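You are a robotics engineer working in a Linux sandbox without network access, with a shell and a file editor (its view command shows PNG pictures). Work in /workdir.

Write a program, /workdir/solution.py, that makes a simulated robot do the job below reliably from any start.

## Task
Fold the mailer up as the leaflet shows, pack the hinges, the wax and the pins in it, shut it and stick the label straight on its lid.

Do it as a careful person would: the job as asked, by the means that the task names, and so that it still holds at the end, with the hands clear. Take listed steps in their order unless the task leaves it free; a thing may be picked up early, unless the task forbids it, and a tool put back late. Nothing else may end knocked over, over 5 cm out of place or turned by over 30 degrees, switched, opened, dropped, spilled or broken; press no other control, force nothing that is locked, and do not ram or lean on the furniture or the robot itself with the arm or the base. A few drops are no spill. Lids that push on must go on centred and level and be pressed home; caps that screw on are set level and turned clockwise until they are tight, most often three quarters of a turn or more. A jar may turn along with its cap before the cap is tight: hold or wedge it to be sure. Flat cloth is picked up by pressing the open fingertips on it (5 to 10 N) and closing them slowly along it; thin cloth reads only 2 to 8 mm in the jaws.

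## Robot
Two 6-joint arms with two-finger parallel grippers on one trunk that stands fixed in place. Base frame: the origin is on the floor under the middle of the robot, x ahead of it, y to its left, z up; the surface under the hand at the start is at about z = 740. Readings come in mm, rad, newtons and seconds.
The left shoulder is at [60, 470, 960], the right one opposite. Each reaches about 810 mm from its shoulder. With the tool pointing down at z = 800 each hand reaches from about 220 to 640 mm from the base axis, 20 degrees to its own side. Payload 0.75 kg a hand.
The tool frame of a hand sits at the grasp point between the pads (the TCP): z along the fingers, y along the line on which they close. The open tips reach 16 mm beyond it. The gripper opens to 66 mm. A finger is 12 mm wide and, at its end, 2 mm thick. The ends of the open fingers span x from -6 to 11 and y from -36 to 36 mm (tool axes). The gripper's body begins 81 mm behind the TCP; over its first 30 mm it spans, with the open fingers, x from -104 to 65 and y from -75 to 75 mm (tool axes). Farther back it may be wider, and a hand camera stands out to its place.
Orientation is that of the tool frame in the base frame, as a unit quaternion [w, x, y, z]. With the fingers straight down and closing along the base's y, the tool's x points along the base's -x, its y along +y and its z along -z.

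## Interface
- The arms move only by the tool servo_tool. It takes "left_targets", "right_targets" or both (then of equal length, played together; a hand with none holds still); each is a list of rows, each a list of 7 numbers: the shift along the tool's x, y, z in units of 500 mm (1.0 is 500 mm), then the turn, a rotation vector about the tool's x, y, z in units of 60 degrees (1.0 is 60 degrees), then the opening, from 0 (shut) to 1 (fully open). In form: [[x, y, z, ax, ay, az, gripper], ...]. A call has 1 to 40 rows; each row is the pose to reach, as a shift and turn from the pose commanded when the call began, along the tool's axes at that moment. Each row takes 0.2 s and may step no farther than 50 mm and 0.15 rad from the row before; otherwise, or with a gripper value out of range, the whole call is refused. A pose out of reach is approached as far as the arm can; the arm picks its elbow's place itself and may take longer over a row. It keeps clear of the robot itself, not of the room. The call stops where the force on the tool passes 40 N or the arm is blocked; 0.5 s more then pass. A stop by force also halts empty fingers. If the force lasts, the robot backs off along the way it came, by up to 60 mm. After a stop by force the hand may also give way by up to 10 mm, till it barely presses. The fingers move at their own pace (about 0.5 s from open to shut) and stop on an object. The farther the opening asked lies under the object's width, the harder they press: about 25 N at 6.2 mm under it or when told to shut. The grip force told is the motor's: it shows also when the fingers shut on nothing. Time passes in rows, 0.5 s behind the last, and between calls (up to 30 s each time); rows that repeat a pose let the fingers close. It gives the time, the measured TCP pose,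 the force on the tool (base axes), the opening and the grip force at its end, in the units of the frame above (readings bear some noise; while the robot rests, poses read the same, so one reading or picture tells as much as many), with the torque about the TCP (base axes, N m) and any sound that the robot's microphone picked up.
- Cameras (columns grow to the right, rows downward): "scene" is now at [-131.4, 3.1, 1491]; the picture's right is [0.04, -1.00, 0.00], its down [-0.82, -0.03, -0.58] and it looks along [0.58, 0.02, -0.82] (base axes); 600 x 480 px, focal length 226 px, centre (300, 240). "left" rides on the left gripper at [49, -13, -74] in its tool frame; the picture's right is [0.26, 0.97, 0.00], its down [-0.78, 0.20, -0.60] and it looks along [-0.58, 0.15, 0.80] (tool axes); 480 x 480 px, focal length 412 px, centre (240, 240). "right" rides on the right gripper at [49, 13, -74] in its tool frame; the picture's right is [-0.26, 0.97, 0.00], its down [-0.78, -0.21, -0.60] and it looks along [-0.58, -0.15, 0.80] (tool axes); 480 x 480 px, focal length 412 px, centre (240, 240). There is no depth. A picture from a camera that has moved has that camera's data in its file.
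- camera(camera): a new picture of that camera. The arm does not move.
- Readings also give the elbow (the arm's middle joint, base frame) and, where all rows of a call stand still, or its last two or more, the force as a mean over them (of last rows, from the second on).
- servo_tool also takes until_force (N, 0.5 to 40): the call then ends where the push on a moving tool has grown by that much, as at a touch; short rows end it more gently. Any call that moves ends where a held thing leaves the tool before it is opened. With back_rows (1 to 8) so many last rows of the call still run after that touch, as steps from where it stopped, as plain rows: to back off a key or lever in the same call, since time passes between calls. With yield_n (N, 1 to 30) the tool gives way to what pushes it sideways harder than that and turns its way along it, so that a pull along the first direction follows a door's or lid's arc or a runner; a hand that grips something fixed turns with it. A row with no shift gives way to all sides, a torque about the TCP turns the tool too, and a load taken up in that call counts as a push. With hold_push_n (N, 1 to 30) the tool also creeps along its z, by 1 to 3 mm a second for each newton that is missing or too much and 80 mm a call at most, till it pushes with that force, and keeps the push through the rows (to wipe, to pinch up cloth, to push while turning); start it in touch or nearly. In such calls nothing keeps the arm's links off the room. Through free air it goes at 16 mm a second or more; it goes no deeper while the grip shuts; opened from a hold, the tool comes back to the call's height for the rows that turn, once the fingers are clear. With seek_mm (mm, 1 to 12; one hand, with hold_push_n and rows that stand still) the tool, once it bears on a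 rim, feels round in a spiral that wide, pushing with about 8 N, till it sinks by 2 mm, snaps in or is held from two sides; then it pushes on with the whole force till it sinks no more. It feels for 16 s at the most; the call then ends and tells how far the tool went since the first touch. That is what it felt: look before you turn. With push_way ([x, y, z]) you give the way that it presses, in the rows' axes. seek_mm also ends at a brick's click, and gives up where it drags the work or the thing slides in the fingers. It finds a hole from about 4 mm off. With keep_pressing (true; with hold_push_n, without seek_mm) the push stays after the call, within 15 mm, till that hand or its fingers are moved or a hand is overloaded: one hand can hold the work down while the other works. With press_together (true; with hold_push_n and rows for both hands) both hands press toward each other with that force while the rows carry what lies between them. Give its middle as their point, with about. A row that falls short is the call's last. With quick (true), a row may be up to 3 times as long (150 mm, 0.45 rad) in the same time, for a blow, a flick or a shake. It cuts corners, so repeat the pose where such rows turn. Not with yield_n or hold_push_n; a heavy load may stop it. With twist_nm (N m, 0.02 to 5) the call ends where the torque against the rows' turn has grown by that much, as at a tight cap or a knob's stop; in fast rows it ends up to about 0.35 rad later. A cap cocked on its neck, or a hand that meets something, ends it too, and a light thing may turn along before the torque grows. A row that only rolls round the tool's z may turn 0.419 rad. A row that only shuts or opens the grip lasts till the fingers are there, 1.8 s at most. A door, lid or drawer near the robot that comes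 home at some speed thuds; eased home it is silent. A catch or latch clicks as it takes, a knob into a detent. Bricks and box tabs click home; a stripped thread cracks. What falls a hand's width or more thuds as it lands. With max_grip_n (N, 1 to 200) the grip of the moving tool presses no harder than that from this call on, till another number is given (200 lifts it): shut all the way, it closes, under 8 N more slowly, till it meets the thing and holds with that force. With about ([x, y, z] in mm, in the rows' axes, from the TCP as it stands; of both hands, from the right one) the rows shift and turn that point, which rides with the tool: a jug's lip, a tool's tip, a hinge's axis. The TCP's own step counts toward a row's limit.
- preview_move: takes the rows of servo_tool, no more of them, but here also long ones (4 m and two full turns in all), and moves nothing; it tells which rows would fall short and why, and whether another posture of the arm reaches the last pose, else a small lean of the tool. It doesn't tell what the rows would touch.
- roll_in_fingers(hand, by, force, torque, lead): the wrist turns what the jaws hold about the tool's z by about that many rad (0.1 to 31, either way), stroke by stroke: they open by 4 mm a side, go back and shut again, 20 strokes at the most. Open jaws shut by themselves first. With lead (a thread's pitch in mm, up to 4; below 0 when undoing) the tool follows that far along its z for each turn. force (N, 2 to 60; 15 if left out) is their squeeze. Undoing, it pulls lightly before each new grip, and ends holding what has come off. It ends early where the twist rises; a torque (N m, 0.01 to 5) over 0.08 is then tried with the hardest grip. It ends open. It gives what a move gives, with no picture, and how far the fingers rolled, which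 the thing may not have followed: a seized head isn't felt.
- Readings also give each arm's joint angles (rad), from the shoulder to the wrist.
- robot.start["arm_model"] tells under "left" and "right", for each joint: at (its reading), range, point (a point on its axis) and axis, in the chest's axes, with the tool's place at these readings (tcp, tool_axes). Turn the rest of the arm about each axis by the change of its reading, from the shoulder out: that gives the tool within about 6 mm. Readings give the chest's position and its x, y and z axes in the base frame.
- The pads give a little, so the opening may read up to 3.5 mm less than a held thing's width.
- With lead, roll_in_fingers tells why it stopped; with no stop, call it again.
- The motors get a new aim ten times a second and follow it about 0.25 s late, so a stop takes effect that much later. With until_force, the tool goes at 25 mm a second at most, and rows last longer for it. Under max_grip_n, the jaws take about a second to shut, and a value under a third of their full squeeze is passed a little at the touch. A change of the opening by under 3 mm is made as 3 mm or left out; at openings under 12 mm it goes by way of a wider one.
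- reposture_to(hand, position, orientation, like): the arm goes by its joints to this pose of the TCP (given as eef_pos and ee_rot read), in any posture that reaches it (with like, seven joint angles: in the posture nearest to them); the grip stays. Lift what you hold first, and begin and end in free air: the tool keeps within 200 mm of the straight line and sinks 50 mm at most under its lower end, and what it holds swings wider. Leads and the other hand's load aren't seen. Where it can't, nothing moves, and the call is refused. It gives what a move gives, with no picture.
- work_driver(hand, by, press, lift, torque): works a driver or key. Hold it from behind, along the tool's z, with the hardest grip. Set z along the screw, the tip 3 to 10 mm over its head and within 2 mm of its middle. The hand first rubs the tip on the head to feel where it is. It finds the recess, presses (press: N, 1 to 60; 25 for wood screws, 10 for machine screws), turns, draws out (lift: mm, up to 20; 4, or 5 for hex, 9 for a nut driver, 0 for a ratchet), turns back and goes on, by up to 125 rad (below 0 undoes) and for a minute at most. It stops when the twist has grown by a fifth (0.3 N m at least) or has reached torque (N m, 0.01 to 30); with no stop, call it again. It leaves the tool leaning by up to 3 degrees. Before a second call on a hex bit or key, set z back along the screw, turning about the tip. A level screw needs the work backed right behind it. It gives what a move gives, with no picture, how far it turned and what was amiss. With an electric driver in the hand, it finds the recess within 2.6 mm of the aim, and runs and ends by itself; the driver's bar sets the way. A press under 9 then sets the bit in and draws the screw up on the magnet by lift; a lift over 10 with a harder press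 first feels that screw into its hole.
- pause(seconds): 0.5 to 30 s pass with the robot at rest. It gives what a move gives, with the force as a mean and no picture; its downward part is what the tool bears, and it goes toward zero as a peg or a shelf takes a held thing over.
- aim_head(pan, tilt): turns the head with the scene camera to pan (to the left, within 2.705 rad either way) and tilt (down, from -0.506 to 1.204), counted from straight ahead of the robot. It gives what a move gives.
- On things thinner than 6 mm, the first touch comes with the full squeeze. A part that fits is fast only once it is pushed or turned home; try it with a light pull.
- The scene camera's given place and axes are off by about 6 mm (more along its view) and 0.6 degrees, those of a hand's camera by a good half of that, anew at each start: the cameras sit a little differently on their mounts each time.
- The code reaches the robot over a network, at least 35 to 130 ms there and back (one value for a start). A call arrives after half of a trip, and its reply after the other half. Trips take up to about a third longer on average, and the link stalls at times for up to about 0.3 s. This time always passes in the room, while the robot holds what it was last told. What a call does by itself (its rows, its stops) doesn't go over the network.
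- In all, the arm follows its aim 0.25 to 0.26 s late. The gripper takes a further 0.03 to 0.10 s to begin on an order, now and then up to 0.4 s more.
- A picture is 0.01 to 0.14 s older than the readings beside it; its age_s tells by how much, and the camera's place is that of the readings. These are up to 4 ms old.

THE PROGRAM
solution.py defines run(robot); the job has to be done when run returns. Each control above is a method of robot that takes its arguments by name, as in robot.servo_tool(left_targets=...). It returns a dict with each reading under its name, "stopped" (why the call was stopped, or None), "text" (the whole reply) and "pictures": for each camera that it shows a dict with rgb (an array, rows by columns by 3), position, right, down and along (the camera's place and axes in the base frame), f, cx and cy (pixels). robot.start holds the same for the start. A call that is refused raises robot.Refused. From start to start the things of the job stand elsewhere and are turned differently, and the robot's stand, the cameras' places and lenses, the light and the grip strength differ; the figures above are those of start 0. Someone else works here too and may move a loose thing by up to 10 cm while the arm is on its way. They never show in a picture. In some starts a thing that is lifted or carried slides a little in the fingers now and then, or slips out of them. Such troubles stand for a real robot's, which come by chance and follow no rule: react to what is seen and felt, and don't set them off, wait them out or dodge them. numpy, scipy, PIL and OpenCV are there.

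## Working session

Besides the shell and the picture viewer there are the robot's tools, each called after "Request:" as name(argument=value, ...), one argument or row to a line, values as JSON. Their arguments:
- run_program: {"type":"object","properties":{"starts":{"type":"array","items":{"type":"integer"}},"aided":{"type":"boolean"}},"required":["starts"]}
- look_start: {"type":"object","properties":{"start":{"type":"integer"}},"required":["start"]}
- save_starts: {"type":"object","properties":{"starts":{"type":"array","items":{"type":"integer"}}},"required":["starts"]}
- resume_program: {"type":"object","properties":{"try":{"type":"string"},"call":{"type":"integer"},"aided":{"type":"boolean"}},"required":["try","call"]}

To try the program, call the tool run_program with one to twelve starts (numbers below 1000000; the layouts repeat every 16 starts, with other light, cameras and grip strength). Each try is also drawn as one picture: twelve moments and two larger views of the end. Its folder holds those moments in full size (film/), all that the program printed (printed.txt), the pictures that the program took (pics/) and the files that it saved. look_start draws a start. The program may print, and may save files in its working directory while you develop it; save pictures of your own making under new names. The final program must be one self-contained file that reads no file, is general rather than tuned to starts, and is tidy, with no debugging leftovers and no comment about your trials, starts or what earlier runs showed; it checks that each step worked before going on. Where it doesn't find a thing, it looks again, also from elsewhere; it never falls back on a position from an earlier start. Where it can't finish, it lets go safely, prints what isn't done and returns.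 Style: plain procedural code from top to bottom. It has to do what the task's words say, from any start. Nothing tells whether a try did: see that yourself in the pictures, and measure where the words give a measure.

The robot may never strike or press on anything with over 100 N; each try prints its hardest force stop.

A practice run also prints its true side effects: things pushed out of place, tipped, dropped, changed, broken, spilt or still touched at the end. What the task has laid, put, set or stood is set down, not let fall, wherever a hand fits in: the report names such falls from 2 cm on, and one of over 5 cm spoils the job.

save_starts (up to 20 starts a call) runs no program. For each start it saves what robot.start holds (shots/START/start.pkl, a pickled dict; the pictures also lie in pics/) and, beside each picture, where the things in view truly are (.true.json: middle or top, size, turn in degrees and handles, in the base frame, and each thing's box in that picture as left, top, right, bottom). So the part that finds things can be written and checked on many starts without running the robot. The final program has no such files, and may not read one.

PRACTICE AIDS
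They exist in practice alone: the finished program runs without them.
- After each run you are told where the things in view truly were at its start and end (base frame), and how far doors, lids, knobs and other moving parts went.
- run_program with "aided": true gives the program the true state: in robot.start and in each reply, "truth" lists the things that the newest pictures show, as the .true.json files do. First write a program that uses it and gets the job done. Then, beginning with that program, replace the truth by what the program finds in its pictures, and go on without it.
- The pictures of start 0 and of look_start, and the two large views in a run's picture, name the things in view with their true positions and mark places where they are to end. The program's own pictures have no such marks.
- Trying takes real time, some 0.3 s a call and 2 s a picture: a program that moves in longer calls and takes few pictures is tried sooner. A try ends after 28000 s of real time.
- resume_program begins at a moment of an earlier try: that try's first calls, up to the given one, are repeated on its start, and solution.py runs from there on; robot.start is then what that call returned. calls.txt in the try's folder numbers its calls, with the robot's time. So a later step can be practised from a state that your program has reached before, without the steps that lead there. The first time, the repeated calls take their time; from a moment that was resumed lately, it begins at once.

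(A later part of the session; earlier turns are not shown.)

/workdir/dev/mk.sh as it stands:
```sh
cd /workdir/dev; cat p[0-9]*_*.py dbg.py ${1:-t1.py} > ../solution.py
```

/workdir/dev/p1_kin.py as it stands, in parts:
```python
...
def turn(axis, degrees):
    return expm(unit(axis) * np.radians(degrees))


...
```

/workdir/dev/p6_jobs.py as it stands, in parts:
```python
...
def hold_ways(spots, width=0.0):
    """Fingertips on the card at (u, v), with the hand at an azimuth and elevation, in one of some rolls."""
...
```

```bash
cd /workdir; cat dev/p6_jobs.py dev/p8_fold.py dev/p9_pack.py
```

```text
AZIMUTH = {'front': -90, 'tuck': 90, '-': 180, '+': 0}
ROLLS = (90, -90)


def pad(R, toward, width=66.0):
    """The tip of the finger that lies toward a direction."""
    return np.array([2.0, np.sign(R[:, 1] @ toward) * width / 2, 16.0])


def polar(radius, degrees, across=0.0):
    z = (radius + 1j * across) * np.exp(1j * np.radians(degrees))
    return np.array([z.real, z.imag])


def by_crease(panel, along):
    """A function that gives the point so far out and up from a crease that lies flat, in the mailer's frame."""
    _, point, way, _ = PANELS[panel]
    start = np.array([point[0] + along * abs(way[1]), point[1] + along * abs(way[0]), 0.0])
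    return lambda out, up: start + out * np.array([*way, 0.0]) + up * UP


def pinch_ways(panel):
    """One fingertip on the card inside the crease, the other beyond the flap's edge; then the hand tips over."""
    azimuth, ways = AZIMUTH.get(panel, AZIMUTH.get(panel[-1])), []
    for along in {'front': (-70, -30, 30, 70), 'tuck': (-45, 0, 45)}.get(panel, (-5,)):
        foot = by_crease(panel, along)(PANELS[panel][3] - 62.5, 1.5)
        for roll in ROLLS:
            poses = [lean(azimuth, elevation, roll) for elevation in (87, 107, 125)]
            ways.append([at(foot, R, pad(poses[0], -rot_z(np.radians(azimuth))[:, 0]), push=-20 * UP) for R in poses])
    return ways


def scoop(point, edge):
    """The fingertips come down beside a lifted edge and slip under it."""
    return [(point(out, up), np.zeros(3)) for out, up in ((edge + 14, 10), (edge + 4, 2.5), (edge - 8, 2.5))]


def behind(point, lengths, angles, force):
    """The place at the back of the last of a chain of panels, and a push square to that panel."""
    place = sum(polar(length, angle) for length, angle in zip(lengths, angles)) + polar(0, angles[-1], -3.5)
    return point(*place), point(*polar(0, angles[-1], force)) - point(0, 0)


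def front_ways(u):
    point = by_crease('front', u)
    path = scoop(point, polar(55, S['box']['front'])[0]) + [behind(point, [r], [a], 5) for r, a in ((45, 25), (43, 45), (43, 70), (43, 95), (43, 120), (44, 137), (45, 148))]
    return [[at(p, lean(azimuth, 48, roll), grip=0, push=push) for p, push in path] for roll in ROLLS for azimuth in (-90, -110, -70)]


def back_ways():
    """One stroke raises wall and lid by the tuck flap; a second one goes in under the lid and folds the wall itself."""
    point = by_crease('back', 0)
    first = scoop(point, 159.5 + polar(48.5, S['box']['tuck'])[0])
    first += [behind(point, (55, 104.5, reach), angles, 1) for reach, *angles in ((36, 5, 9, 34), (33, 13, 22, 51), (30, 29, 43, 76), (29, 49, 65, 98), (29, 69, 88, 122), (29, 88, 108, 142))]
    second = [(point(*place), np.zeros(3)) for place in (polar(188, 85), polar(192, 55), (160, 70), (125, 26), (60, 26))]
    second += [behind(point, [r], [a], force) for r, a, force in ((40, 60, 2), (44, 90, 5), (46, 110, 5), (46, 128, 6), (47, 140, 8), (47, 150, 9))]
    return [[at(p, lean(azimuth, e, roll), grip=0, push=push) for path, e in ((first, 47), (second, 38)) for p, push in path] for roll in ROLLS for azimuth in (90, 70, 110)]


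def hold_ways(spots, width=0.0):
    """Fingertips on the card at (u, v), with the hand at an azimuth and elevation, in one of some rolls."""
    ways = []
    for u, v, azimuth, elevation, rolls in spots:
        for roll in rolls:
            R = lean(azimuth, elevation, roll)
            lowest = np.array([8.0 if R[2, 0] < -0.05 else -4.0 if R[2, 0] > 0.05 else 2.0, -2 * np.sign(np.round(R[2, 1], 1)), 16.0])
            ways.append([at([u, v, 1.5], R, lowest, width / 66)])
    return ways


def back_job():
    low, high = (hold_ways([(0, -38, azimuth, elevation, ROLLS) for azimuth in (-90, -75, -105)]) for elevation in (52, 72))
    return [back_ways(), [a + b for a, b in zip(low, high)]]


def front_job():
    return [front_ways(45), hold_ways([(-62, 21, 195, 65, [-90]), (-62, 16, 180, 74, [-90])])]


def ear_ways(ear):
    """The shut fingertips come in from the side behind an ear, and sweep it round over the floor."""
    sign, fore, now = 1 if ear[-1] == '+' else -1, 1 if ear.startswith('back') else -1, S['box'][ear]
    path = [(85, now - 12, 0), (39, now - 28, 0)] + [(37 - angle / 50, angle, 1.7) for angle in np.linspace(now + 5, 152, 7)]
    ways = []
    for roll in (90 * sign, 180, -90 * sign)[:3 if fore > 0 else 2]:
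        ways.append([])
        for radius, angle, force in path:
            (out, inward), push = polar(radius, angle, -5), polar(0, angle, force)
            swing = np.interp(angle, (0, 152), (-10, 18))
            ways[-1].append(at([sign * (95 + out), fore * (54 - inward), 20], lean(90 - sign * (90 + fore * swing), 43, roll), grip=0, push=[sign * push[0], -fore * push[1], 0]))
    return ways


def side_holds(end):
    sign = 1 if end == '+' else -1
    return hold_ways([(-sign * 40, v, 90 + sign * (90 + swing), 77, (0, -90 * sign)) for v, swing in ((-10, 0), (-5, 25))])


def ear_job(ear):
    return [ear_ways(ear), side_holds(ear[-1])]


def square_ways():
    """The open fingertips on the top edges of the two ears of one end."""
    return [[at([95 * sign, 0, 50], lean(azimuth, elevation, roll), grip=1)] for sign in (-1, 1) for azimuth, elevation in ((0, 90), (0, 76), (180, 76)) for roll in (0, 180)]


def roll_ways(end):
    """The shut fingertips lift the side and roll it over the ears, till the finger's sloping face lies across its ridge."""
    point, top, inner = by_crease('outer' + end, 24), S['box']['top' + end], S['box']['inner' + end]
    # Angles of outer wall, top and inner wall; the fingertip's reach up the inner wall and its push; the hand's elevation.
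    stages = [(5, top + 5, inner + 10, 42, 1, 48), (14, top + 12, inner + 19, 38, 1, 48), (32, top + 12, inner + 20, 31, 1, 46), (56, top + 8, inner + 14, 24, 1, 42),
              (75, 8, 28, 18, 1.5, 38), (88, 12, 34, 15, 2, 35), (90, 25, 45, 15, 4, 32), (90, 42, 52, 15, 6, 30)]
    path = [(*place, 48) for place in scoop(point, 62 + polar(52, top + inner)[0])]
    path += [(*behind(point, (55, 7, stage[3]), np.cumsum(stage[:3]), stage[4]), stage[5]) for stage in stages]
    path.append((point(-20, 58), point(-4, -13) - point(0, 0), 30))
    return [[at(p, lean(AZIMUTH[end], elevation, roll), grip=0, push=push) for p, push, elevation in path] for roll in ROLLS]


def tuck_in_ways(end):
    """The helping hand first holds the floor. Then its lower finger pushes the inner wall down, and the upper one hooks over the ridge."""
    sign, point = 1 if end == '+' else -1, by_crease('outer' + end, -24)
    # The lower fingertip's place, the opening, and the push outward and upward.
    stages = [((-75, 72), 0, (0, 0)), ((-85, 60), 66, (0, 0)), ((-48, 58), 66, (0, 0)), ((-46, 40), 66, (0, -0.5)), ((-37, 27), 66, (1.5, -1.5)),
              ((-28, 22), 42, (1, -3)), ((-8.5, 21), 28, (0, -5))]
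    R = lean(90 + sign * 90, 54, -90 * sign)
    path = [at(point(*place), R, pad(R, -UP, width), width / 66, point(*push) - point(0, 0)) for place, width, push in stages]
    return [hold_ways([(-sign * 32, -14, 90 + sign * 90, 74, [-90 * sign])])[0] + path]


def roll_job(end):
    return [roll_ways(end), tuck_in_ways(end)]


def by_lid(angle):
    """A function that gives the point so far across, along and inside the lid when it leans forward by an angle, and the way inside."""
    along, inside = np.r_[0, polar(1, 90 + angle)], np.r_[0, polar(1, 180 + angle)]
    return lambda u, s, n=0: np.array([u, 54, 55]) + s * along + n * inside, inside


def wing_ways(end):
    """From above, one finger sweeps the wing round while the other gets behind the lid; the opening then sets how far it is folded."""
    sign, angle = 1 if end == '+' else -1, S['box']['lid']
    point, inside = by_lid(angle)
    # Out from the wing's crease, up the lid, inside the lid; the opening and the push toward the middle.
    stages = [(36, 125, -30, 50, 0), (36, 64, -30, 50, 0), (36, 64, 0, 50, 0), (33, 64, 16, 50, 0.5), (22, 64, 29, 50, 1.5), (5, 64, 34, 50, 2.5), (-10, 64, 33, 44, 3),
              (-22, 64, 30, 36, 3), (-34, 64, 26, 29, 1)]
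    poses = [turn(inside, swing) @ lean(90, 90 + angle, roll) for swing in (0, -15, 15) for roll in ROLLS]
    return [[at(point(sign * (87 + out), s, n), R, pad(R, inside, width), width / 66, [-sign * force, 0, 0]) for out, s, n, width, force in stages] for R in poses]


def front_holds():
    return hold_ways([(0, -5, azimuth, 68, (0, 90, -90)) for azimuth in (-90, -65, -115)])


def wing_job(end):
    return [wing_ways(end), front_holds()]


def tuck_ways():
    """The finger's sloping face presses on the tuck flap's edge, toward the lid's crease, so that the flap buckles forward."""
    lid, now = S['box']['lid'], S['box']['tuck']
    edges = [np.array([0, 54, 55]) + np.r_[0, polar(104.5, 90 + lid) + polar(50, 90 + lid + angle)] for angle in np.linspace(now, 112, 6)]
    path = [(edges[0] + 25 * UP, 0)] + [(edge, 4 * unit([0, 54, 55] - edge)) for edge in edges]
    poses = [lean(azimuth, 32, roll) for azimuth in (90, 60, 120) for roll in ROLLS]
    return [[at(p, R, pad(R, -UP, 22) - [0, 0, 22], 0, push * np.ones(3)) for p, push in path] for R in poses]


def tuck_job():
    return [tuck_ways(), front_holds()]


def turning_holds(sense):
    """One fingertip pins the card; the other stands on the table behind an edge and pushes it round."""
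    box, ways = S['box'], []
    holds = [((125, -39), (190, -59))] + [((-128, -18), (-152, -79))] * (abs(box['front']) < 45)
    holds += [((-125, 39), (-190, 59)), ((68, 168), (92, 230)), ((-57, 181), (-119, 206))] * (box['back'] < 20)
    for pin, pusher in holds:
        pin, pusher = np.array([pin[0] * sense, pin[1], 1.5]), np.array([pusher[0] * sense, pusher[1], -1.5])
        across = unit(pusher - pin)
        for finger in (-1, 1):
            for tilt in (0, -22, 22):
                R = turn(across, tilt) @ frame(-UP + across * across[2], np.cross(finger * across, -UP))
                ways.append([at(pin, R, np.array([2 - 6 * np.sign(np.round(R[2, 0], 1)), -34.0 * finger, 16]), 1)])
    return ways


def wall_grips():
    """The jaws round the top of the standing front wall."""
    turns = [(u, turn([0, 1, 0], pitch) @ lean(0, 90, roll)) for u in (-32, 32) for pitch in (0, -25, 25) for roll in (0, 180)]
    return [[at(spot('front', u, -90, box=at_origin(S['box'])) - UP * (TABLE + 1.5), turn([1, 0, 0], 90 - S['box']['front']) @ R, grip=0)] for u, R in turns]
def with_push(point, push):
    return (*point[:3], np.asarray(push, float), point[4])


def with_grip(point, width):
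    return (*point[:2], width / 66, *point[3:])


def shifted(point, shift):
    return (point[0] + shift, *point[1:])


def press_on(h, point, force=12):
    travel(h, shifted(point, 60 * UP), shifted(point, 10 * UP))
    settle(h)
    move(h, point, with_push(point, -force * UP), step=5)


def lift_off(h, height=90):
    """Takes the push off where the hand has got to, and lifts it."""
    p, R = true_fk(h, joints(h))
    move(h, at(p + 4 * UP, R, np.zeros(3)), at(p + height * UP, R, np.zeros(3)), step=20)


def slide(path):
    """Slides the mailer along the path, as far as one hold of one hand will take it."""
    path, standing = np.vstack([here(), path[1:]]), S['box']['front'] > 60
    spins = np.sign(np.round(wrap(np.diff(path[:, 2], prepend=path[0, 2])) / 0.2))
    holds = [(0, wall_grips())] if standing else [(0, hold_ways([(u, -8, -90, 80, (0, 180)) for u in (-28, 0, 28)], 66)), (1, turning_holds(1)), (-1, turning_holds(-1))]
    best = (0,)
    for sense, ways in holds:
        count = np.argmax(np.r_[(spins != 0) & (spins != sense) & (not standing), True])
        for h in HANDS:
            for way in ways:
                points = [room(way, dict(S['box'], x=x, y=y, yaw=yaw))[0] for x, y, yaw in path[:count]]
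                p, R = np.array([point[0] for point in points]), np.array([point[1] for point in points])
                strains = [strain(h, p[:n + 1], R[:n + 1]) for n in range(count)]
                n = sum(s < 0.97 for s in strains)
                best = max(best, (n, -abs(sense) - strains[n - 1], h, points[:n]), key=lambda option: option[:2])
    if best[0] < 2:
        raise Failed('no hand can slide the mailer on')
    n, _, h, points = best
    park(other(h))
    if standing:
        travel(h, with_grip(shifted(points[0], -45 * points[0][1][:, 2]), 36), with_grip(points[0], 36))
        settle(h)
        jaws(h, 0, 15)
        move(h, *points[1:], step=12)
        settle(h)
        jaws(h, 36)
    else:
        press_on(h, points[0], 16)
        pulls = [b[0] - a[0] for a, b in zip(points, points[1:])]
        move(h, *[with_push(point, 8 * pull / max(np.linalg.norm(pull), 8) - 16 * UP) for point, pull in zip(points[1:], pulls)], step=9)
    brief(h, 'slid %d/%d' % (n, len(path)))
    lift_off(h)
    S['box'].update(zip(('x', 'y', 'yaw'), path[n - 1]))
    locate(h)
    return n == len(path)


def bring(jobs):
    """Sees to it that the mailer lies where the first of the jobs can be done."""
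    there = True
    for _ in range(10):
        if job_strain(jobs[0], here())[0] < (0.93 if there else 0.6):
            return choose(jobs[0])
        for h in HANDS:
            park(h)
        map_things(look('scene'))
        path = route(jobs)
        print('route', len(path), path[-1] * [1, 1, 57.3])
        there = len(path) < 2 or slide(path)
    raise Failed('the mailer could not be brought to a place for the next step')


def pinch_up(h, way):
    """Pinches a flat flap's edge against the card, and tips the hand so that the edge lifts and stays a little raised."""
    (p, R0, _, _, tip), _, (_, R1, _, _, _) = room(way)
    foot, spin, sag = p + R0 @ tip, logm(R0.T @ R1) / 38, S['sag'][h]

    def tipped(degrees, width, grip, force=20):
        return at(foot, R0 @ expm(spin * degrees), tip * [1, width / 66, 1], grip / 66, -force * UP)

    park(other(h))
    travel(h, shifted(tipped(0, 66, 66, 0), 8 * UP))
    settle(h)
    move(h, tipped(0, 66, 66, 0), tipped(0, 66, 66), step=4, max_grip_n=10)
    S['sag'][h] = sag + (joints(h) - S['aim'][h]) * [0, 0, 0, 1, 0, 0]
    for _ in range(4):
        move(h, tipped(0, 63, 53))
        if S['reply'][h + '_gripper_force'] > 7:
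            break
    w = S['reply'][h + '_gripper_width'] + 1.5
    move(h, *[tipped(a, w, w - 8) for a in (1, 2, 3, 4, 6, 9, 13, 17)], tipped(23, w - 1, w - 8), tipped(38, w - 2, w - 8, 16))
    held = S['reply'][h + '_gripper_force'] > 2.5
    wait(6 if held else 0.5)
    brief(h, 'pinch')
    move(h, tipped(38, w - 2, w + 2, 6))
    S['sag'][h] = sag
    lift_off(h, 60)
    return held


def stroke(h, points, most=0, show=0):
    """Follows the way points, and pushes harder, up to a force, till the last one is reached."""
    move(h, *points[:len(points) - show], step=9) if show < len(points) else None
    for k, p in enumerate(points[max(len(points) - show, 0):]):
        move(h, p, step=9); truth(); brief(h, k, p[4])
    p, R, _, push, tip = points[-1]
    force = np.linalg.norm(push)
    while force < most:
        short = unit(push) @ (p + R @ tip - where(h, tip))
        if short < 1:
            break
        give = np.sum((unit(push) @ jacobian(h, S['aim'][h], tip)[:3]) ** 2 / STIFFNESS) / 1000
        force = min(force + max(1.3 * short / give, most / 10), most)
        move(h, with_push(points[-1], unit(push) * force))
    truth(); brief(h, 'end %.1f N' % force, tip)


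def take_up(jobs):
    """Brings the mailer to its place. The other hand holds the floor down, and the working hand goes to the beginning of its way."""
    h, way, holder = bring(jobs)
    points, holder = room(way), room(holder)
    park(h)
    press_on(other(h), holder[0])
    travel(h, shifted(points[0], 15 * UP), points[0])
    settle(h)
    return h, points, holder


def draw_back(h, *points):
    move(h, *[with_push(point, (0, 0, 0)) for point in points], step=15)
    park(h)
    lift_off(other(h))
    truth(); print(state())


def fold_back():
    """Folds the back wall well past upright, since card springs back; the holding hand meanwhile bends the lid out of the way."""
    h, points, holder = take_up([back_job(), front_job()])
    stroke(h, points[1:9])
    wait(6)
    stroke(h, points[9:], 18)
    move(other(h), with_push(holder[1], -12 * UP), step=8)
    truth(); brief(other(h), 'tipped')
    wait(8)
    draw_back(h, points[16], points[13], points[12])


def fold_front():
    h, points, _ = take_up([front_job()])
    stroke(h, points[1:], 18)
    wait(8)
    draw_back(h, points[7], points[5])


def fold_ear(ear):
    h, points, _ = take_up([ear_job(ear), ear_job('front ear' + ear[-1])])
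    stroke(h, points[1:], 6)
    wait(8)
    draw_back(h, points[6], points[5], points[3])


def square_up():
    """Draws the ears of one end together, which sets the front and back walls upright."""
    h, way = bring([[square_ways()]])
    park(other(h))
    press_on(h, room(way)[0], 10)
    jaws(h, 36, 10)
    lift_off(h)
    truth(); print('squared', state())


def roll_side(end):
    """One hand rolls the side over and pins it by its ridge; the other squeezes the inner wall upright; then the ridge is pressed till the tabs click."""
    h, points, helper = take_up([roll_job(end)])
    g, ridge, inward, clicks = other(h), points[-1], -crease('outer' + end)[1], S['clicks']
    stroke(h, points[1:])
    lift_off(g, 15)
    move(g, *helper[1:4], max_grip_n=15)
    settle(g)
    stroke(g, helper[4:7])
    move(h, with_push(shifted(ridge, 14 * UP), (0, 0, 0)), step=5)
    move(g, with_grip(helper[7], 18), step=5, max_grip_n=30)
    truth(); brief(g, 'shut', helper[7][4])
    jaws(g, 0, 30)
    truth(); brief(g, 'shut', helper[7][4])
    jaws(g, 15, 6)
    truth(); brief(g, 'eased', helper[7][4])
    move(h, with_push(ridge, (0, 0, 0)), step=3)
    for force in range(8, 27, 2):
        move(h, with_push(ridge, inward - force * UP), step=5)
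        truth(); brief(h, 'press %d' % force)
        if S['clicks'] >= clicks + 2 or S['reply'][h + '_force'][2] > 31:
            break
    jaws(g, 50)
    truth(); brief(g, 'open')
    lift_off(g, 60)
    lift_off(h, 40)
    park(g)
    park(h)
    truth(); print(state())
    return S['clicks'] > clicks


def fold_wing(end):
    h, points, _ = take_up([wing_job(end), wing_job('+'), tuck_job()])
    move(h, points[1], max_grip_n=20)
    stroke(h, points[2:], show=7)
    wait(6)
    truth(); brief(h, 'waited', points[-1][4])
    jaws(h, 44)
    draw_back(h, *[with_grip(point, 50) for point in points[-2:3:-1]], shifted(points[4], points[0][0] - points[1][0]))


def fold_tuck():
    h, points, _ = take_up([tuck_job()])
    stroke(h, points[1:], 8, show=6)
    wait(4)
    draw_back(h, points[3], shifted(points[3], 30 * UP))
ITEMS = {'hinges': (88, 44, 26), 'wax': (85, 36, 20), 'pins': (60, 40, 24)}


def grasps(name, place):
    """Ways to take a small box by its long sides, each with a price for being awkward."""
    x, y, yaw = place
    ways = []
    for half in (0, 180):
        for pitch in (0, -15, 15, -30, 30):
            for tilt in (0, -12, 12):
                R = rot_z(yaw + np.radians(half)) @ turn([1, 0, 0], tilt) @ turn([0, 1, 0], pitch) @ DOWN
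                ways.append((at([x, y, TABLE + ITEMS[name][2] - 15 + abs(tilt) / 3], R, TIP, 1), abs(pitch) / 100 + abs(tilt) / 20))
    return ways


def easiest(h, ways):
    """Of way points with prices, the one that is cheapest once its strain is counted in."""
    strains = strain(h, np.array([[w[0], w[0] + 60 * UP] for w, _ in ways]), np.array([[w[1], w[1]] for w, _ in ways]), heights=False)
    k = np.argmin(np.where(strains < 1, np.maximum(strains, 0.3) + [price for _, price in ways], 99))
    if strains[k] >= 1:
        raise Failed('a place is out of reach')
    return ways[k][0]


def pick(h, name):
    place = find_item(name)
    grasp = easiest(h, grasps(name, place))
    travel(h, shifted(grasp, 40 * UP))
    settle(h)
    move(h, grasp, step=10)
    settle(h)
    jaws(h, 0, 12)
    brief(h, 'picked ' + name)
    return rot_z(-place[2]) @ grasp[1], grasp[0][2] + (grasp[1] @ TIP)[2]


def set_aside(h, name, free):
    R, z = pick(h, name)
    spots = np.c_[MAP_X[free], MAP_Y[free]]
    x, y = spots[np.argmax(np.minimum(spots[:, 1], 660) - 0.4 * np.abs(spots[:, 0] - 400))]
    target = easiest(h, [(at([x, y, z], rot_z(np.radians(yaw)) @ R, TIP), abs(np.sin(np.radians(yaw)))) for yaw in range(0, 360, 15)])
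    travel(h, shifted(target, 12 * UP), height=45)
    settle(h)
    move(h, target, step=5)
    jaws(h, 66)
    move(h, shifted(target, 70 * UP))
    print('put', x, y)
    return free & (np.hypot((MAP_X - x) / 125, (MAP_Y - y) / 85) > 1)


def clear_table():
    """Sets the three small boxes down at the left, so that the blank has room to turn."""
    h = 'left'
    table, _ = table_and_card(look('scene'))
    reach = np.hypot(MAP_X - 60, MAP_Y - 470)
    free = (cv2.erode(cv2.morphologyEx(table.astype(np.uint8), cv2.MORPH_CLOSE, disk(2)), disk(14)) > 0) & (reach > 270) & (reach < 520)
    for name in sorted(ITEMS, key=lambda name: -find_item(name)[1]):
        if find_item(name)[1] < 540:
            free = set_aside(h, name, free)
    park(h)
```

```bash
cd /workdir; cat dev/dbg.py dev/t0.py dev/t1.py dev/off.py dev/clr.py dev/c5.py dev/hd.sh dev/mont.py
```

```text
import pickle
np.set_printoptions(precision=1, suppress=True, linewidth=200)
NAMES = {'front wall': 'front', 'back wall': 'back', 'lid': 'lid', 'tuck flap': 'tuck'}
for a_, b_ in (('left ', '-'), ('right ', '+')):
    NAMES.update({a_ + k: v + b_ for k, v in {'front ear': 'front ear', 'back ear': 'back ear', 'outer wall': 'outer', 'wall top': 'top', 'inner wall': 'inner', 'lid wing': 'wing'}.items()})
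def note(reply):
    S.setdefault('T', {}).update({t['name']: t for t in reply.get('truth', [])})
    if reply.get('truth'): S['fresh'] = {t['name'] for t in reply['truth']}
def true_box():
    T = S['T']; box = {k: T['mailer ' + n]['now'] if 'mailer ' + n in T else S['box'][k] for n, k in NAMES.items()}
    m = T.get('mailer')
    if m: box.update(x=m['centre'][0], y=m['centre'][1], yaw=np.radians(m['yaw']), tilt=m['tilt'])
    return box
def sync():
    S['box'].update({k: v for k, v in true_box().items() if k in PANELS})
def truth(cam='scene'):
    S['robot'].camera(camera=cam); sync()
def state():
    b = true_box()
    return '(%.0f %.0f %.0f t%d) ' % (b['x'], b['y'], np.degrees(b['yaw']), b.get('tilt', 0)) + ' '.join('%s%s%.0f' % (k.replace('front ', 'f').replace('back ', 'b'), ':' if k in [NAMES.get(n[7:]) for n in S.get('fresh', [])] else '?', b[k]) for k in PANELS if abs(b[k]) > 2.5 and (k in S.get('only', PANELS)))
def brief(h, tag='', pt=TIP):
    p, R = aimed(h); M = rot_z(S['box']['yaw'])
    print(tag, h[0], 'e', np.round(M.T @ (where(h, pt) - p - R @ pt)).astype(int), 'F', np.round(M.T @ np.array(S['reply'][h + '_force'])).astype(int), 'g', round(S['reply'][h + '_gripper_width']), round(S['reply'][h + '_gripper_force']), state())
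class Counted:
    def __init__(self, robot, n): self.robot, self.n, self.start, self.Refused = robot, n, robot.start, robot.Refused
    def __getattr__(self, name):
        def call(**k):
            self.n += 1
            r = getattr(self.robot, name)(**k)
            note(r)
            snd = [x for x in r['text'].split('\n') if 'sound' in x or 'click' in x or 'heard' in x]
            if snd: print('SOUND', snd, r.get('sound'))
            return r
        return call
def mark(name):
    pickle.dump((S['robot'].n, {k: v for k, v in S.items() if k not in ('robot', 'reply')}), open('mark_%s.pkl' % name, 'wb')); print('MARK', name, S['robot'].n)
def restore(robot, run, name):
    import glob
    n, s = pickle.load(open(glob.glob('/workdir/runs/%03d_*/mark_%s.pkl' % (run, name))[0], 'rb'))
    S.update(s, robot=Counted(robot, n), reply=robot.start); S.setdefault('unsure', set()); S.setdefault('clicks', 0)
def find_item(name):
    t = S['T'][name]; return np.array([*t['centre'][:2], np.radians(t['yaw'])])
def run(robot):
    begin(Counted(robot, 0)); note(robot.start)
    box = S['box'] = dict({k: 0.0 for k in PANELS}, x=420., y=100., yaw=0.)
    park('right'); park('left')
    view = look('scene')
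    _, box['x'], box['y'], box['yaw'] = spot_mailer(view, np.radians(np.arange(-180, 180, 4)), 400)
    new_place(); S['places'][-1]['fits'].append(fit_view(view, box, (4, 3, 2))); adjust(False)
    map_things(view)
    for h in HANDS:
        calibrate(h, 14); park(h)
    print(here() * [1, 1, 57.3], state())
    mark('cal')
    order = ['inner-', 'inner+', 'front', 'tuck']
    for i, k in enumerate(order):
        pinch_up(*bring([[pinch_ways(x)] for x in order[i:]] + [back_job()]))
        truth(); print(k, state()); locate()
    h, way, holder = bring([back_job(), front_job()])
    mark('back')
    sweep(h, way, holder); draw_back(h); truth(); print(state())
def run(robot):
    restore(robot, 66, 'rolled'); S['only'] = ['lid', 'tuck', 'wing-', 'wing+']
    bring([wing_job('-'), wing_job('+'), tuck_job()])
    mark('wings')
    for end in '-+':
        fold_wing(end); locate()
    mark('tuck')
    fold_tuck(); locate()
    mark('pack')
import pickle, sys, time, json, glob
exec(open('/workdir/solution.py').read())
from PIL import Image
class Fake:
    Refused = Exception
    def __init__(s, n): s.start = pickle.load(open(f'/workdir/shots/{n}/start.pkl', 'rb')); s.pics = s.start['pictures']
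    def camera(s, camera): return dict(s.start, pictures=s.pics)
def true_things(n): return {t['name']: t for c in ('left', 'right', 'scene') for t in json.load(open(f'/workdir/shots/{n}/pics/000_{c}.true.json'))['things']}
def fake_heights(n):
    begin(Fake(n)); T = S['T'] = true_things(n); m = T['mailer']
    S['box'] = dict({k: 0.0 for k in PANELS}, x=m['centre'][0], y=m['centre'][1], yaw=np.radians(m['yaw']))
    view = look('scene'); map_things(view); H = np.zeros(MAP_X.shape, np.float32)
    def put(c, size, yaw, h):
        P = np.array([(a * size[0] / 2, b * size[1] / 2, 0) for a, b in ((1, 1), (1, -1), (-1, -1), (-1, 1))]) @ rot_z(np.radians(yaw)).T + [c[0], c[1], 0]
        cv2.fillPoly(H, [np.round(cells(P)).astype(np.int32)], h)
    table, card = table_and_card(view)
    for k in ('hinges', 'wax', 'pins'): put(T[k]['centre'], T[k]['size'], T[k]['yaw'], T[k]['size'][2])
    L = T['label']; d = rot_z(np.radians(L['yaw']))[:, 1]
    put(L['centre'] + 48 * d, (120, 118), L['yaw'], 76); put(L['centre'], (90, 70), L['yaw'], 76)
    white = cv2.morphologyEx(((from_above(view, view['light']) > 140) & ~table & ~card & (MAP_X > 560) & (H == 0)).astype(np.uint8), cv2.MORPH_OPEN, np.ones((3, 3)))
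    k, lab, st, _ = cv2.connectedComponentsWithStats(white)
    for i in range(1, k):
        if st[i, 4] > 600:
            hull = cv2.convexHull(np.argwhere(lab == i)[:, ::-1].astype(np.int32)); cv2.fillPoly(H, [hull], 300)
            x0 = MAP_X[lab == i].min()
            if x0 < 800: H[(MAP_X > x0 + 10) & (MAP_Y > -50) & (MAP_Y < 300)] = 300
    S['heights'] = cv2.dilate(H, disk(2))
    return view
def draw(im, box, col):
    for k, sh in SHAPES.items():
        R, p = placed(k, box); cv2.polylines(im, [np.round(cells(np.c_[sh, np.zeros(len(sh))] @ R.T + p)).astype(np.int32)], True, col, 1)
def montage(tiles, cols=4, name='m.png'):
    while len(tiles) % cols: tiles.append(0 * tiles[0])
    Image.fromarray(np.vstack([np.hstack(tiles[i:i + cols]) for i in range(0, len(tiles), cols)])).save('/workdir/' + name)
exec(open('/workdir/dev/off.py').read())
from scipy.spatial import ConvexHull
from functools import lru_cache
def blk(xs, ys, zs): return [(x, y, z) for x in xs for y in ys for z in zs]
@lru_cache(None)
def pieces(w):
    P = {}
    for s in (1, -1):
        P['f%+d' % s] = blk((-3, 8), (s * w, s * (w + 2)), (16,)) + blk((-21, 24), (s * (w + 4), s * (w + 22)), (-38,)) + blk((-25, 29), (s * (w + 6), s * (w + 26)), (-54,)) + blk((-18, 22), (s * (w + 6), s * (w + 26)), (-76,))
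    P.update(rail=blk((-18, 27), (-76, 76), (-101, -76)), cam=blk((25, 62), (-22, 22), (-95, -73)), d405=blk((-108, -40), (-28, 28), (-138, -98)), motor=blk((-38, 20), (-30, 30), (-230, -100)))
    return {k: (np.array(v, float), np.unique(np.round(ConvexHull(v).equations, 6), axis=0)) for k, v in P.items()}
def fill(shape, step=4):
    sh = np.array(shape, np.float32); g = np.stack(np.meshgrid(*[np.arange(a, b, step) for a, b in zip(sh.min(0), sh.max(0))]), -1).reshape(-1, 2)
    g = g[[cv2.pointPolygonTest(sh, tuple(map(float, p)), False) > 0 for p in g]]
    e = np.vstack([a + (b - a) * np.linspace(0, 1, int(np.linalg.norm(b - a) / 3) + 2)[:, None] for a, b in zip(sh, np.roll(sh, -1, 0))])
    return np.c_[np.vstack([g, e]), np.zeros(len(g) + len(e))]
FILL = {k: fill(s, 6) for k, s in SHAPES.items()}
def mk(**a):
    b = dict({k: 0.0 for k in PANELS}, x=0., y=0., yaw=0.)
    for k, v in a.items():
        k = {'bear': 'back ear', 'fear': 'front ear'}.get(k.rstrip('pm_'), k) if k[:4] in ('bear', 'fear') and len(k) == 4 else k
        for name in PANELS:
            key = name.replace('back ', 'b').replace('front ', 'f').replace('+', 'P').replace('-', 'M')
            if k in (name, key, key.rstrip('PM'), name.rstrip('+-')): b[name] = float(v)
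    return b
def cloud(box):
    pts, own = [], []
    for k in FILL:
        R, p = placed(k, box); pts.append(FILL[k] @ R.T + p - UP * (TABLE + 1.5)); own += [k] * len(FILL[k])
    return np.vstack(pts), np.array(own)
def hand_points(pt):
    out = []
    for k, (V, _) in pieces(round((pt[2] or 0) * 33)).items():
        I, J = np.triu_indices(len(V), 1); out.append((V[I, None] + (V[J] - V[I])[:, None] * np.linspace(0, 1, 5)[:, None]).reshape(-1, 3))
    return np.vstack(out) @ pt[1].T + pt[0]
def gaps(pt, cl, skip=(), near=22):
    """Sorted (gap, piece, panel); panels in skip are not counted near the tool point."""
    P, own = cl; X = (P - pt[0]) @ pt[1]
    keep = ~(np.isin(own, skip) & (np.linalg.norm(X - pt[4], axis=1) < near)); X, own = X[keep], own[keep]
    out = []
    for k, (V, E) in pieces(round((pt[2] or 0) * 33)).items():
        d = (X @ E[:, :3].T + E[:, 3]).max(1) - 1.5
        for _ in range(2):
            i = d.argmin(); out.append((round(float(d[i])), k, str(own[i]))); d = np.where(own == own[i], 1e3, d)
        if k[0] != 'f': out.append((round(float((V @ pt[1].T + pt[0])[:, 2].min() + 1.5)), k, 'table'))
    return sorted(out)
def hands_gap(a, b):
    X = hand_points(a); return gaps(b, (X, np.array(['hand'] * len(X))))
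def show(tag, g, under=10): print(tag, [x for x in g if x[0] < under])
exec(open('/workdir/dev/clr.py').read())
n, s = pickle.load(open('/workdir/runs/066_start7/mark_rolled.pkl', 'rb')); S.update(s)
base = dict(front=89, back=89, lid=-36, tuck=20, fear=90, bear=90, outer=90, top=90, inner=90)
cl = cloud(mk(**base)); hold = front_holds()
print([[x for x in gaps(w[0], cl) if x[2] not in ('floor', 'table')][0] for w in hold])
for w in wing_ways('-')[:2]:
    print([[x for x in gaps(p, cl) if x[2] != 'wing-'][0] for p in w], min(hands_gap(p, q[0])[0] for p in w for q in hold))
for w in tuck_ways()[:2]:
    print([np.round(p[0] + p[1] @ p[4]) for p in w], min(hands_gap(p, q[0])[0] for p in w for q in hold))
places = GRID.reshape(-1, 3); free = crowding(places) < 1; allok = free.copy()
for name, job in (('w-', wing_job('-')), ('w+', wing_job('+')), ('tuck', tuck_job())):
    st = job_strain(job, places); ok = (st < 0.8) & free; allok &= ok
    print(name, ok.sum(), st.min().round(2), [(int(y), int((ok & (abs(np.degrees(places[:, 2]) - y) < 1)).sum())) for y in np.unique(np.round(np.degrees(places[ok, 2])))])
ok = allok; print(ok.sum(), [(int(y), int((ok & (abs(np.degrees(places[:, 2]) - y) < 1)).sum())) for y in np.unique(np.round(np.degrees(places[ok, 2])))], np.unique(places[ok, 0])[[0, -1]], np.unique(places[ok, 1])[[0, -1]])
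f=$(ls -d /workdir/runs/* | tail -1)/printed.txt; n=$(( $(stat -c %s $f) - 1400 )); [ $n -gt 0 ] && head -c $n $f | cut -c1-${1:-220}
import sys
from PIL import Image, ImageDraw
import glob, os
# mont.py out cols scale flip files...
out=sys.argv[1]; cols=int(sys.argv[2]); sc=float(sys.argv[3]); flip=int(sys.argv[4]); fs=sys.argv[5:]
ims=[Image.open(f).convert('RGB') for f in fs]
ims=[im.rotate(180) if flip and 'scene' not in f else im for im,f in zip(ims,fs)]
ims=[im.resize((int(im.width*sc),int(im.height*sc)),Image.LANCZOS) for im in ims]
w=max(i.width for i in ims); h=max(i.height for i in ims)
W=Image.new('RGB',(w*cols,h*((len(ims)+cols-1)//cols)))
for i,im in enumerate(ims):
    d=ImageDraw.Draw(im); d.rectangle((0,0,90,12),fill=(0,0,0)); d.text((2,1),os.path.basename(fs[i])[:-4],fill=(255,255,0))
    W.paste(im,((i%cols)*w,(i//cols)*h))
W.save(out)
```

```bash
cd /workdir; python - <<'E'
import re
s=open('dev/p6_jobs.py').read()
s=s.replace("hold_ways([(0, -5, azimuth, 68, (0, 90, -90))","hold_ways([(0, 2, azimuth, 72, (0, 90, -90))")
open('dev/p6_jobs.py','w').write(s)
E
sh dev/mk.sh; python dev/c5.py; ls runs/066_start7; ls runs/066_start7/pics | tail -5; nproc; free -g
```

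```text
[(15, 'f+1', 'front'), (12, 'f+1', 'front'), (12, 'f-1', 'front'), (8, 'f-1', 'front'), (7, 'f+1', 'front'), (8, 'f-1', 'front'), (8, 'f+1', 'front'), (8, 'f+1', 'front'), (7, 'f-1', 'front')]
[(30, 'f-1', 'tuck'), (12, 'f-1', 'tuck'), (12, 'f-1', 'tuck'), (13, 'f-1', 'tuck'), (12, 'rail', 'tuck'), (5, 'rail', 'tuck'), (4, 'rail', 'tuck'), (3, 'f+1', 'lid'), (-1, 'f+1', 'lid')] (18, 'd405', 'hand')
[(33, 'f+1', 'tuck'), (13, 'f+1', 'tuck'), (12, 'cam', 'tuck'), (1, 'cam', 'tuck'), (1, 'cam', 'tuck'), (1, 'cam', 'tuck'), (1, 'cam', 'tuck'), (1, 'cam', 'tuck'), (-1, 'f-1', 'lid')] (18, 'd405', 'hand')
[array([  0., 129., 212.]), array([  0., 129., 187.]), array([  0., 113., 189.]), array([  0.,  98., 186.]), array([  0.,  84., 178.]), array([  0.,  74., 166.]), array([  0.,  67., 152.])] (7, 'rail', 'hand')
[array([  0., 129., 212.]), array([  0., 129., 187.]), array([  0., 113., 189.]), array([  0.,  98., 186.]), array([  0.,  84., 178.]), array([  0.,  74., 166.]), array([  0.,  67., 152.])] (7, 'rail', 'hand')
w- 2567 0.0 [(-180, 107), (-172, 80), (-165, 52), (-158, 31), (-150, 12), (-142, 1), (-82, 8), (-75, 20), (-68, 39), (-60, 66), (-53, 72), (-45, 89), (-38, 102), (-30, 111), (-22, 114), (-15, 114), (-7, 115), (0, 114), (7, 96), (15, 70), (22, 54), (30, 10), (38, 6), (45, 5), (53, 1), (90, 4), (98, 24), (105, 42), (112, 65), (120, 89), (128, 113), (135, 121), (142, 125), (150, 127), (158, 123), (165, 133), (172, 112)]
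w+ 2638 0.0 [(-180, 183), (-172, 183), (-165, 185), (-158, 183), (-150, 161), (-142, 132), (-135, 103), (-128, 75), (-120, 67), (-112, 39), (-105, 20), (-98, 8), (-38, 1), (-30, 12), (-22, 30), (-15, 52), (-7, 74), (0, 91), (7, 87), (15, 92), (22, 77), (30, 71), (38, 64), (45, 46), (53, 50), (60, 36), (68, 26), (75, 10), (82, 5), (90, 1), (120, 1), (128, 4), (135, 14), (142, 24), (150, 41), (158, 97), (165, 127), (172, 166)]
tuck 3831 0.0 [(-180, 162), (-172, 162), (-165, 162), (-158, 152), (-150, 128), (-142, 98), (-135, 65), (-128, 35), (-120, 24), (-112, 7), (-105, 2), (-75, 2), (-68, 7), (-60, 24), (-53, 35), (-45, 62), (-38, 84), (-30, 101), (-22, 110), (-15, 114), (-7, 114), (0, 112), (7, 96), (15, 94), (22, 77), (30, 71), (38, 64), (45, 55), (53, 50), (60, 42), (68, 43), (75, 53), (82, 79), (90, 93), (98, 109), (105, 96), (112, 80), (120, 79), (128, 101), (135, 107), (142, 117), (150, 124), (158, 128), (165, 157), (172, 154)]
1137 [(-180, 107), (-172, 80), (-165, 52), (-158, 31), (-150, 12), (-142, 1), (-38, 1), (-30, 12), (-22, 30), (-15, 52), (-7, 74), (0, 91), (7, 87), (15, 68), (22, 54), (30, 10), (38, 6), (45, 5), (53, 1), (120, 1), (128, 4), (135, 13), (142, 23), (150, 37), (158, 81), (165, 92), (172, 112)] [350. 515.] [-105.  210.]
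calls.txt
film
film.png
mark_rolled.pkl
pics
printed.txt
solution.py
666_scene.png
668_right.json
668_right.png
670_right.json
670_right.png
2
               total        used        free      shared  buff/cache   available
Mem:               3           0           3           0           0           3
Swap:              0           0           0
```

```bash
cd /workdir; python - <<'E'
s=open('dev/p6_jobs.py').read()
old=s[s.index("    stages = [(36, 125"):s.index("    poses = [turn(inside")]
new=old.replace(", 64,",", 70,")
s=s.replace(old,new)
open('dev/p6_jobs.py','w').write(s)
E
sh dev/mk.sh; python dev/c5.py | head -3 | cut -c1-300
```

```text
[(15, 'f+1', 'front'), (12, 'f+1', 'front'), (12, 'f-1', 'front'), (8, 'f-1', 'front'), (7, 'f+1', 'front'), (8, 'f-1', 'front'), (8, 'f+1', 'front'), (8, 'f+1', 'front'), (7, 'f-1', 'front')]
[(30, 'f-1', 'tuck'), (14, 'f-1', 'tuck'), (14, 'f-1', 'tuck'), (13, 'f-1', 'tuck'), (14, 'rail', 'tuck'), (10, 'rail', 'tuck'), (8, 'f+1', 'lid'), (3, 'f+1', 'lid'), (-1, 'f+1', 'lid')] (22, 'd405', 'hand')
[(33, 'f+1', 'tuck'), (15, 'f+1', 'tuck'), (13, 'cam', 'tuck'), (7, 'cam', 'tuck'), (7, 'cam', 'tuck'), (7, 'cam', 'tuck'), (7, 'cam', 'tuck'), (3, 'f-1', 'lid'), (-1, 'f-1', 'lid')] (21, 'd405', 'hand')
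```

Request:
resume_program(
  try="066_start7",
  call=601,
  aided=true,
)

```text
start 7: the program crashed; ended at 1677 s after 127 calls; force stops 0; side effects: parcel is still touched; picture: runs/067_start7/film.png
truly, at the start (base frame, mm): mailer middle [365.0, 29.0, 741.0], turned -107.0 degrees; hinges middle [320.0, 397.0, 753.0], turned -41.0 degrees; mailer inside top [369.0, 28.0, 743.0], turned -107.0 degrees; wax middle [482.0, 465.0, 750.0], turned -83.0 degrees; pins middle [619.0, 186.0, 752.0], turned 80.0 degrees; label middle [417.0, -301.0, 815.0], turned -75.0 degrees; mailer left inner wall middle [420.0, 207.0, 741.0], turned to 0.0 degrees (shut 90.0, open 0.0); mailer left wall top middle [411.0, 179.0, 741.0], turned to 0.0 degrees (shut 90.0, open 0.0); mailer left front ear middle [324.0, 166.0, 741.0], turned to -0.0 degrees (shut 90.0, open 0.0); mailer left outer wall middle [402.0, 149.0, 741.0], turned to -0.0 degrees (shut 90.0, open 0.0); mailer right front ear middle [253.0, -61.0, 741.0], turned to -0.0 degrees (shut 90.0, open 0.0); mailer right outer wall middle [327.0, -92.0, 741.0], turned to -0.0 degrees (shut 90.0, open 0.0); mailer front wall middle [287.0, 53.0, 741.0], turned to 0.0 degrees (shut 90.0, open 0.0); mailer right wall top middle [318.0, -121.0, 741.0], turned to 0.0 degrees (shut 90.0, open 0.0); mailer left back ear middle [477.0, 118.0, 741.0], turned to 0.0 degrees (shut 90.0, open 0.0); mailer right inner wall middle [309.0, -150.0, 741.0], turned to 0.0 degrees (shut 90.0, open 0.0)
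truly, at the end (base frame, mm): mailer middle [264.0, -30.0, 791.0], turned 33.0 degrees; hinges middle [519.0, 587.0, 753.0], turned 0.0 degrees; mailer inside top [262.0, -26.0, 793.0], turned 33.0 degrees; wax middle [397.0, 573.0, 750.0], turned -1.0 degrees; pins middle [400.0, 488.0, 752.0], turned 180.0 degrees; label middle [418.0, -300.0, 815.0], turned -75.0 degrees; mailer left front ear middle [223.0, -93.0, 863.0], turned to 89.5 degrees (shut 90.0, open 0.0); mailer front wall middle [305.0, -68.0, 815.0], turned to 89.5 degrees (shut 90.0, open 0.0); mailer left wall top middle [218.0, -59.0, 887.0], turned to 90.6 degrees (shut 90.0, open 0.0); mailer left inner wall middle [210.0, -65.0, 862.0], turned to 88.7 degrees (shut 90.0, open 0.0); mailer left outer wall middle [204.0, -69.0, 866.0], turned to 89.5 degrees (shut 90.0, open 0.0); mailer tuck flap middle [313.0, 56.0, 939.0], turned to 64.4 degrees (shut 90.0, open 0.0); mailer left lid wing middle [201.0, 0.0, 939.0], turned to 1.4 degrees (shut 90.0, open 0.0); mailer left back ear middle [190.0, -42.0, 862.0], turned to 89.5 degrees (shut 90.0, open 0.0); label feeder middle [464.0, -288.0, 777.0], turned -75.0 degrees; mailer lid middle [277.0, 50.0, 884.0], turned to -7.4 degrees (shut 90.0, open 0.0)
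truly, parts that move: mailer left inner wall turns from 90 (shut) to 0 (open) degrees: 0 at the start, 0 to 88.7 on the way, 88.7 at the end; mailer left wall top turns from 90 (shut) to 0 (open) degrees: 0 at the start, 0 to 90.8 on the way, 90.6 at the end; mailer left front ear turns from 90 (shut) to 0 (open) degrees: -0 at the start, -0 to 89.5 on the way, 89.5 at the end; mailer left outer wall turns from 90 (shut) to 0 (open) degrees: -0 at the start, -0 to 89.5 on the way, 89.5 at the end; mailer right front ear turns from 90 (shut) to 0 (open) degrees: -0 at the start, -0 to 92.1 on the way, 89.5 at the end; mailer right outer wall turns from 90 (shut) to 0 (open) degrees: -0 at the start, -0 to 90.5 on the way, 89.5 at the end; mailer front wall turns from 90 (shut) to 0 (open) degrees: 0 at the start, 0 to 89.5 on the way, 89.5 at the end; mailer right wall top turns from 90 (shut) to 0 (open) degrees: 0 at the start, 0 to 98.5 on the way, 89.7 at the end
 0] F [ 0  0 -5] g 50 0 (382 -18 -1 t0) lid?-36 tuck?20
1 l e [ 4  1 -3] F [-4  4  1] g 50 0 (382 -18 -1 t0) lid?-36 tuck?20
2 l e [-1  1 -3] F [-7  4  0] g 50 0 (382 -18 -1 t0) lid?-36 tuck?20
3 l e [10  5  0] F [-5  4  0] g 50 0 (382 -19 -1 t0) lid:-14 tuck:21
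4 l e [13  5  0] F [-5  4  1] g 44 0 (382 -19 -1 t0) lid:-15 tuck:21
5 l e [12  5  0] F [-5  4  0] g 38 0 (382 -19 -1 t0) lid:-16 tuck:21
6 l e [ 4  3 -1] F [-5  5  0] g 28 0 (382 -19 -1 t0) lid:-17 tuck:21
end 1.0 N l e [ 4  3 -1] F [-5  5  0] g 28 0 (382 -19 -1 t0) lid:-17 tuck:21
waited l e [ 5  2 -1] F [-3  3  2] g 28 0 (382 -19 -1 t0) lid:-17 tuck:21
(381 -20 -1 t0) lid:-25 tuck:21
seen [1.6 3.3 0.4] 147 0.81 0.68
seen [1.8 3.3 0.3] 134 0.76 0.59
0 l e [ 1  5 -1] F [-6  4 -1] g 50 0 (381 -20 -1 t0) lid?-25 tuck?21
1 l e [ 2  4 -2] F [-6  4  1] g 50 0 (381 -20 -1 t0) lid?-25 tuck?21
2 l e [-1  5 -5] F [ 9 -4 -2] g 50 0 (381 -20 -1 t0) lid?-25 tuck?21
3 l e [10 15 -3] F [14 -4 -1] g 50 0 (379 -19 0 t0) lid?-25 tuck?21
4 l e [17 19 -2] F [16 -2 -1] g 44 0 (375 -15 4 t0) lid?-25 tuck?21
5 l e [23 23  0] F [16 -2  0] g 38 0 (372 -13 6 t0) lid?-25 tuck?21
6 l e [ 0  3 -3] F [ 7 -4 -2] g 28 0 (371 -13 7 t0) lid:4 tuck:21
end 1.0 N l e [ 0  3 -3] F [ 7 -4 -2] g 28 0 (371 -13 7 t0) lid:4 tuck:21
waited l e [-1  3 -3] F [ 5 -1 -2] g 28 0 (371 -13 7 t0) lid:4 tuck:21
(376 -19 2 t0) lid:-7 tuck:21
seen [ 1.3  3.1 -0.2] 174 0.84 0.86
seen [ 1.2  3.1 -0.2] 123 0.55 0.72
MARK tuck 689
0 l e [ 0  3 -6] F [ 1 -2  8] g 0 26 (375 -19 2 t0) lid?-7 tuck:42
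1 l e [ 0  2 -5] F [-5  4  7] g 0 26 (375 -19 2 t0) lid:-10 tuck:52
2 l e [ 0  3 -8] F [-4  3  6] g 0 25 (375 -19 2 t0) lid:-9 tuck:72
3 l e [ 0  4 -9] F [-6  4  3] g 0 25 (375 -19 2 t0) lid:-9 tuck:89
4 l e [ 0  4 -9] F [-4  2  4] g 0 26 (375 -19 2 t0) lid:-7 tuck:107
5 l e [1 2 5] F [ 0 -1 18] g 0 25 (375 -19 2 t0) lid:-6 tuck:111
end 8.0 N l e [1 5 3] F [-2  2 27] g 0 25 (375 -19 2 t0) lid:-10 tuck:119
(373 -4 3 t6) lid:-11 tuck?70
seen [85.5 72.1 -1.6] 80 0.83 24.13
Traceback (most recent call last):
  File "solution.py", line 1272, in run
    fold_tuck(); locate()
                 ~~~~~~^^
  File "solution.py", line 938, in locate
    raise Failed('the mailer cannot be seen well enough')
<run_path>.Failed: the mailer cannot be seen well enough
```

```bash
cd /workdir; sh dev/hd.sh; ls runs/067_start7/film; ls runs/067_start7/pics | wc -l;  ls runs/067_start7/pics | tail -70 | grep png | tr '\n' ' '
```

```text
route 10 [380. -15.   0.]
slid 10/10 r e [ 0 -1  0] F [-2  1  0] g 36 0 (382 -18 -1 t0) lid?-36 tuck?20
seen [1.4 2.9 0.6] 165 0.84 0.87
seen [1.4 3.2 0.6] 63 0.46 0.76
MARK wings 619
0 l e [1 1 0] F [ 0  0 -5] g 50 0 (382 -18 -1 t0) lid?-36 tuck?20
1 l e [ 4  1 -3] F [-4  4  1] g 50 0 (382 -18 -1 t0) lid?-36 tuck?20
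2 l e [-1  1 -3] F [-7  4  0] g 50 0 (382 -18 -1 t0) lid?-36 tuck?20
3 l e [10  5  0] F [-5  4  0] g 50 0 (382 -19 -1 t0) lid:-14 tuck:21
4 l e [13  5  0] F [-5  4  1] g 44 0 (382 -19 -1 t0) lid:-15 tuck:21
5 l e [12  5  0] F [-5  4  0] g 38 0 (382 -19 -1 t0) lid:-16 tuck:21
6 l e [ 4  3 -1] F [-5  5  0] g 28 0 (382 -19 -1 t0) lid:-17 tuck:21
end 1.0 N l e [ 4  3 -1] F [-5  5  0] g 28 0 (382 -19 -1 t0) lid:-17 tuck:21
waited l e [ 5  2 -1] F [-3  3  2] g 28 0 (382 -19 -1 t0) lid:-17 tuck:21
(381 -20 -1 t0) lid:-25 tuck:21
seen [1.6 3.3 0.4] 147 0.81 0.68
seen [1.8 3.3 0.3] 134 0.76 0.59
0 l e [ 1  5 -1] F [-6  4 -1] g 50 0 (381 -20 -1 t0) lid?-25 tuck?21
1 l e [ 2  4 -2] F [-6  4  1] g 50 0 (381 -20 -1 t0) lid?-25 tuck?21
2 l e [-1  5 -5] F [ 9 -4 -2] g 50 0 (381 -20 -1 t0) lid?-25 tuck?21
3 l e [10 15 -3] F [14 -4 -1] g 50 0 (379 -19 0 t0) lid?-25 tuck?21
4 l e [17 19 -2] F [16 -2 -1] g 44 0 (375 -15 4 t0) lid?-25 tuck?21
5 l e [23 23  0] F [16 -2  0] g 38 0 (
00_1360s.png
01_1520s.png
02_1523s.png
03_1526s.png
04_1534s.png
05_1578s.png
06_1581s.png
07_1584s.png
08_1633s.png
09_1636s.png
10_1639s.png
11_1677s.png
80
702_scene.png 704_scene.png 706_scene.png 708_scene.png 710_scene.png 712_scene.png 713_scene.png 715_scene.png 720_scene.png 722_right.png 724_right.png 736_scene.png 738_scene.png 740_scene.png 742_scene.png 744_scene.png 746_scene.png 748_scene.png 749_scene.png 751_scene.png 756_scene.png 758_right.png 760_right.png 771_scene.png 773_scene.png 775_scene.png 777_scene.png 779_scene.png 781_scene.png 786_scene.png 791_scene.png 793_right.png 795_right.png 797_right.png 799_right.png 
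```

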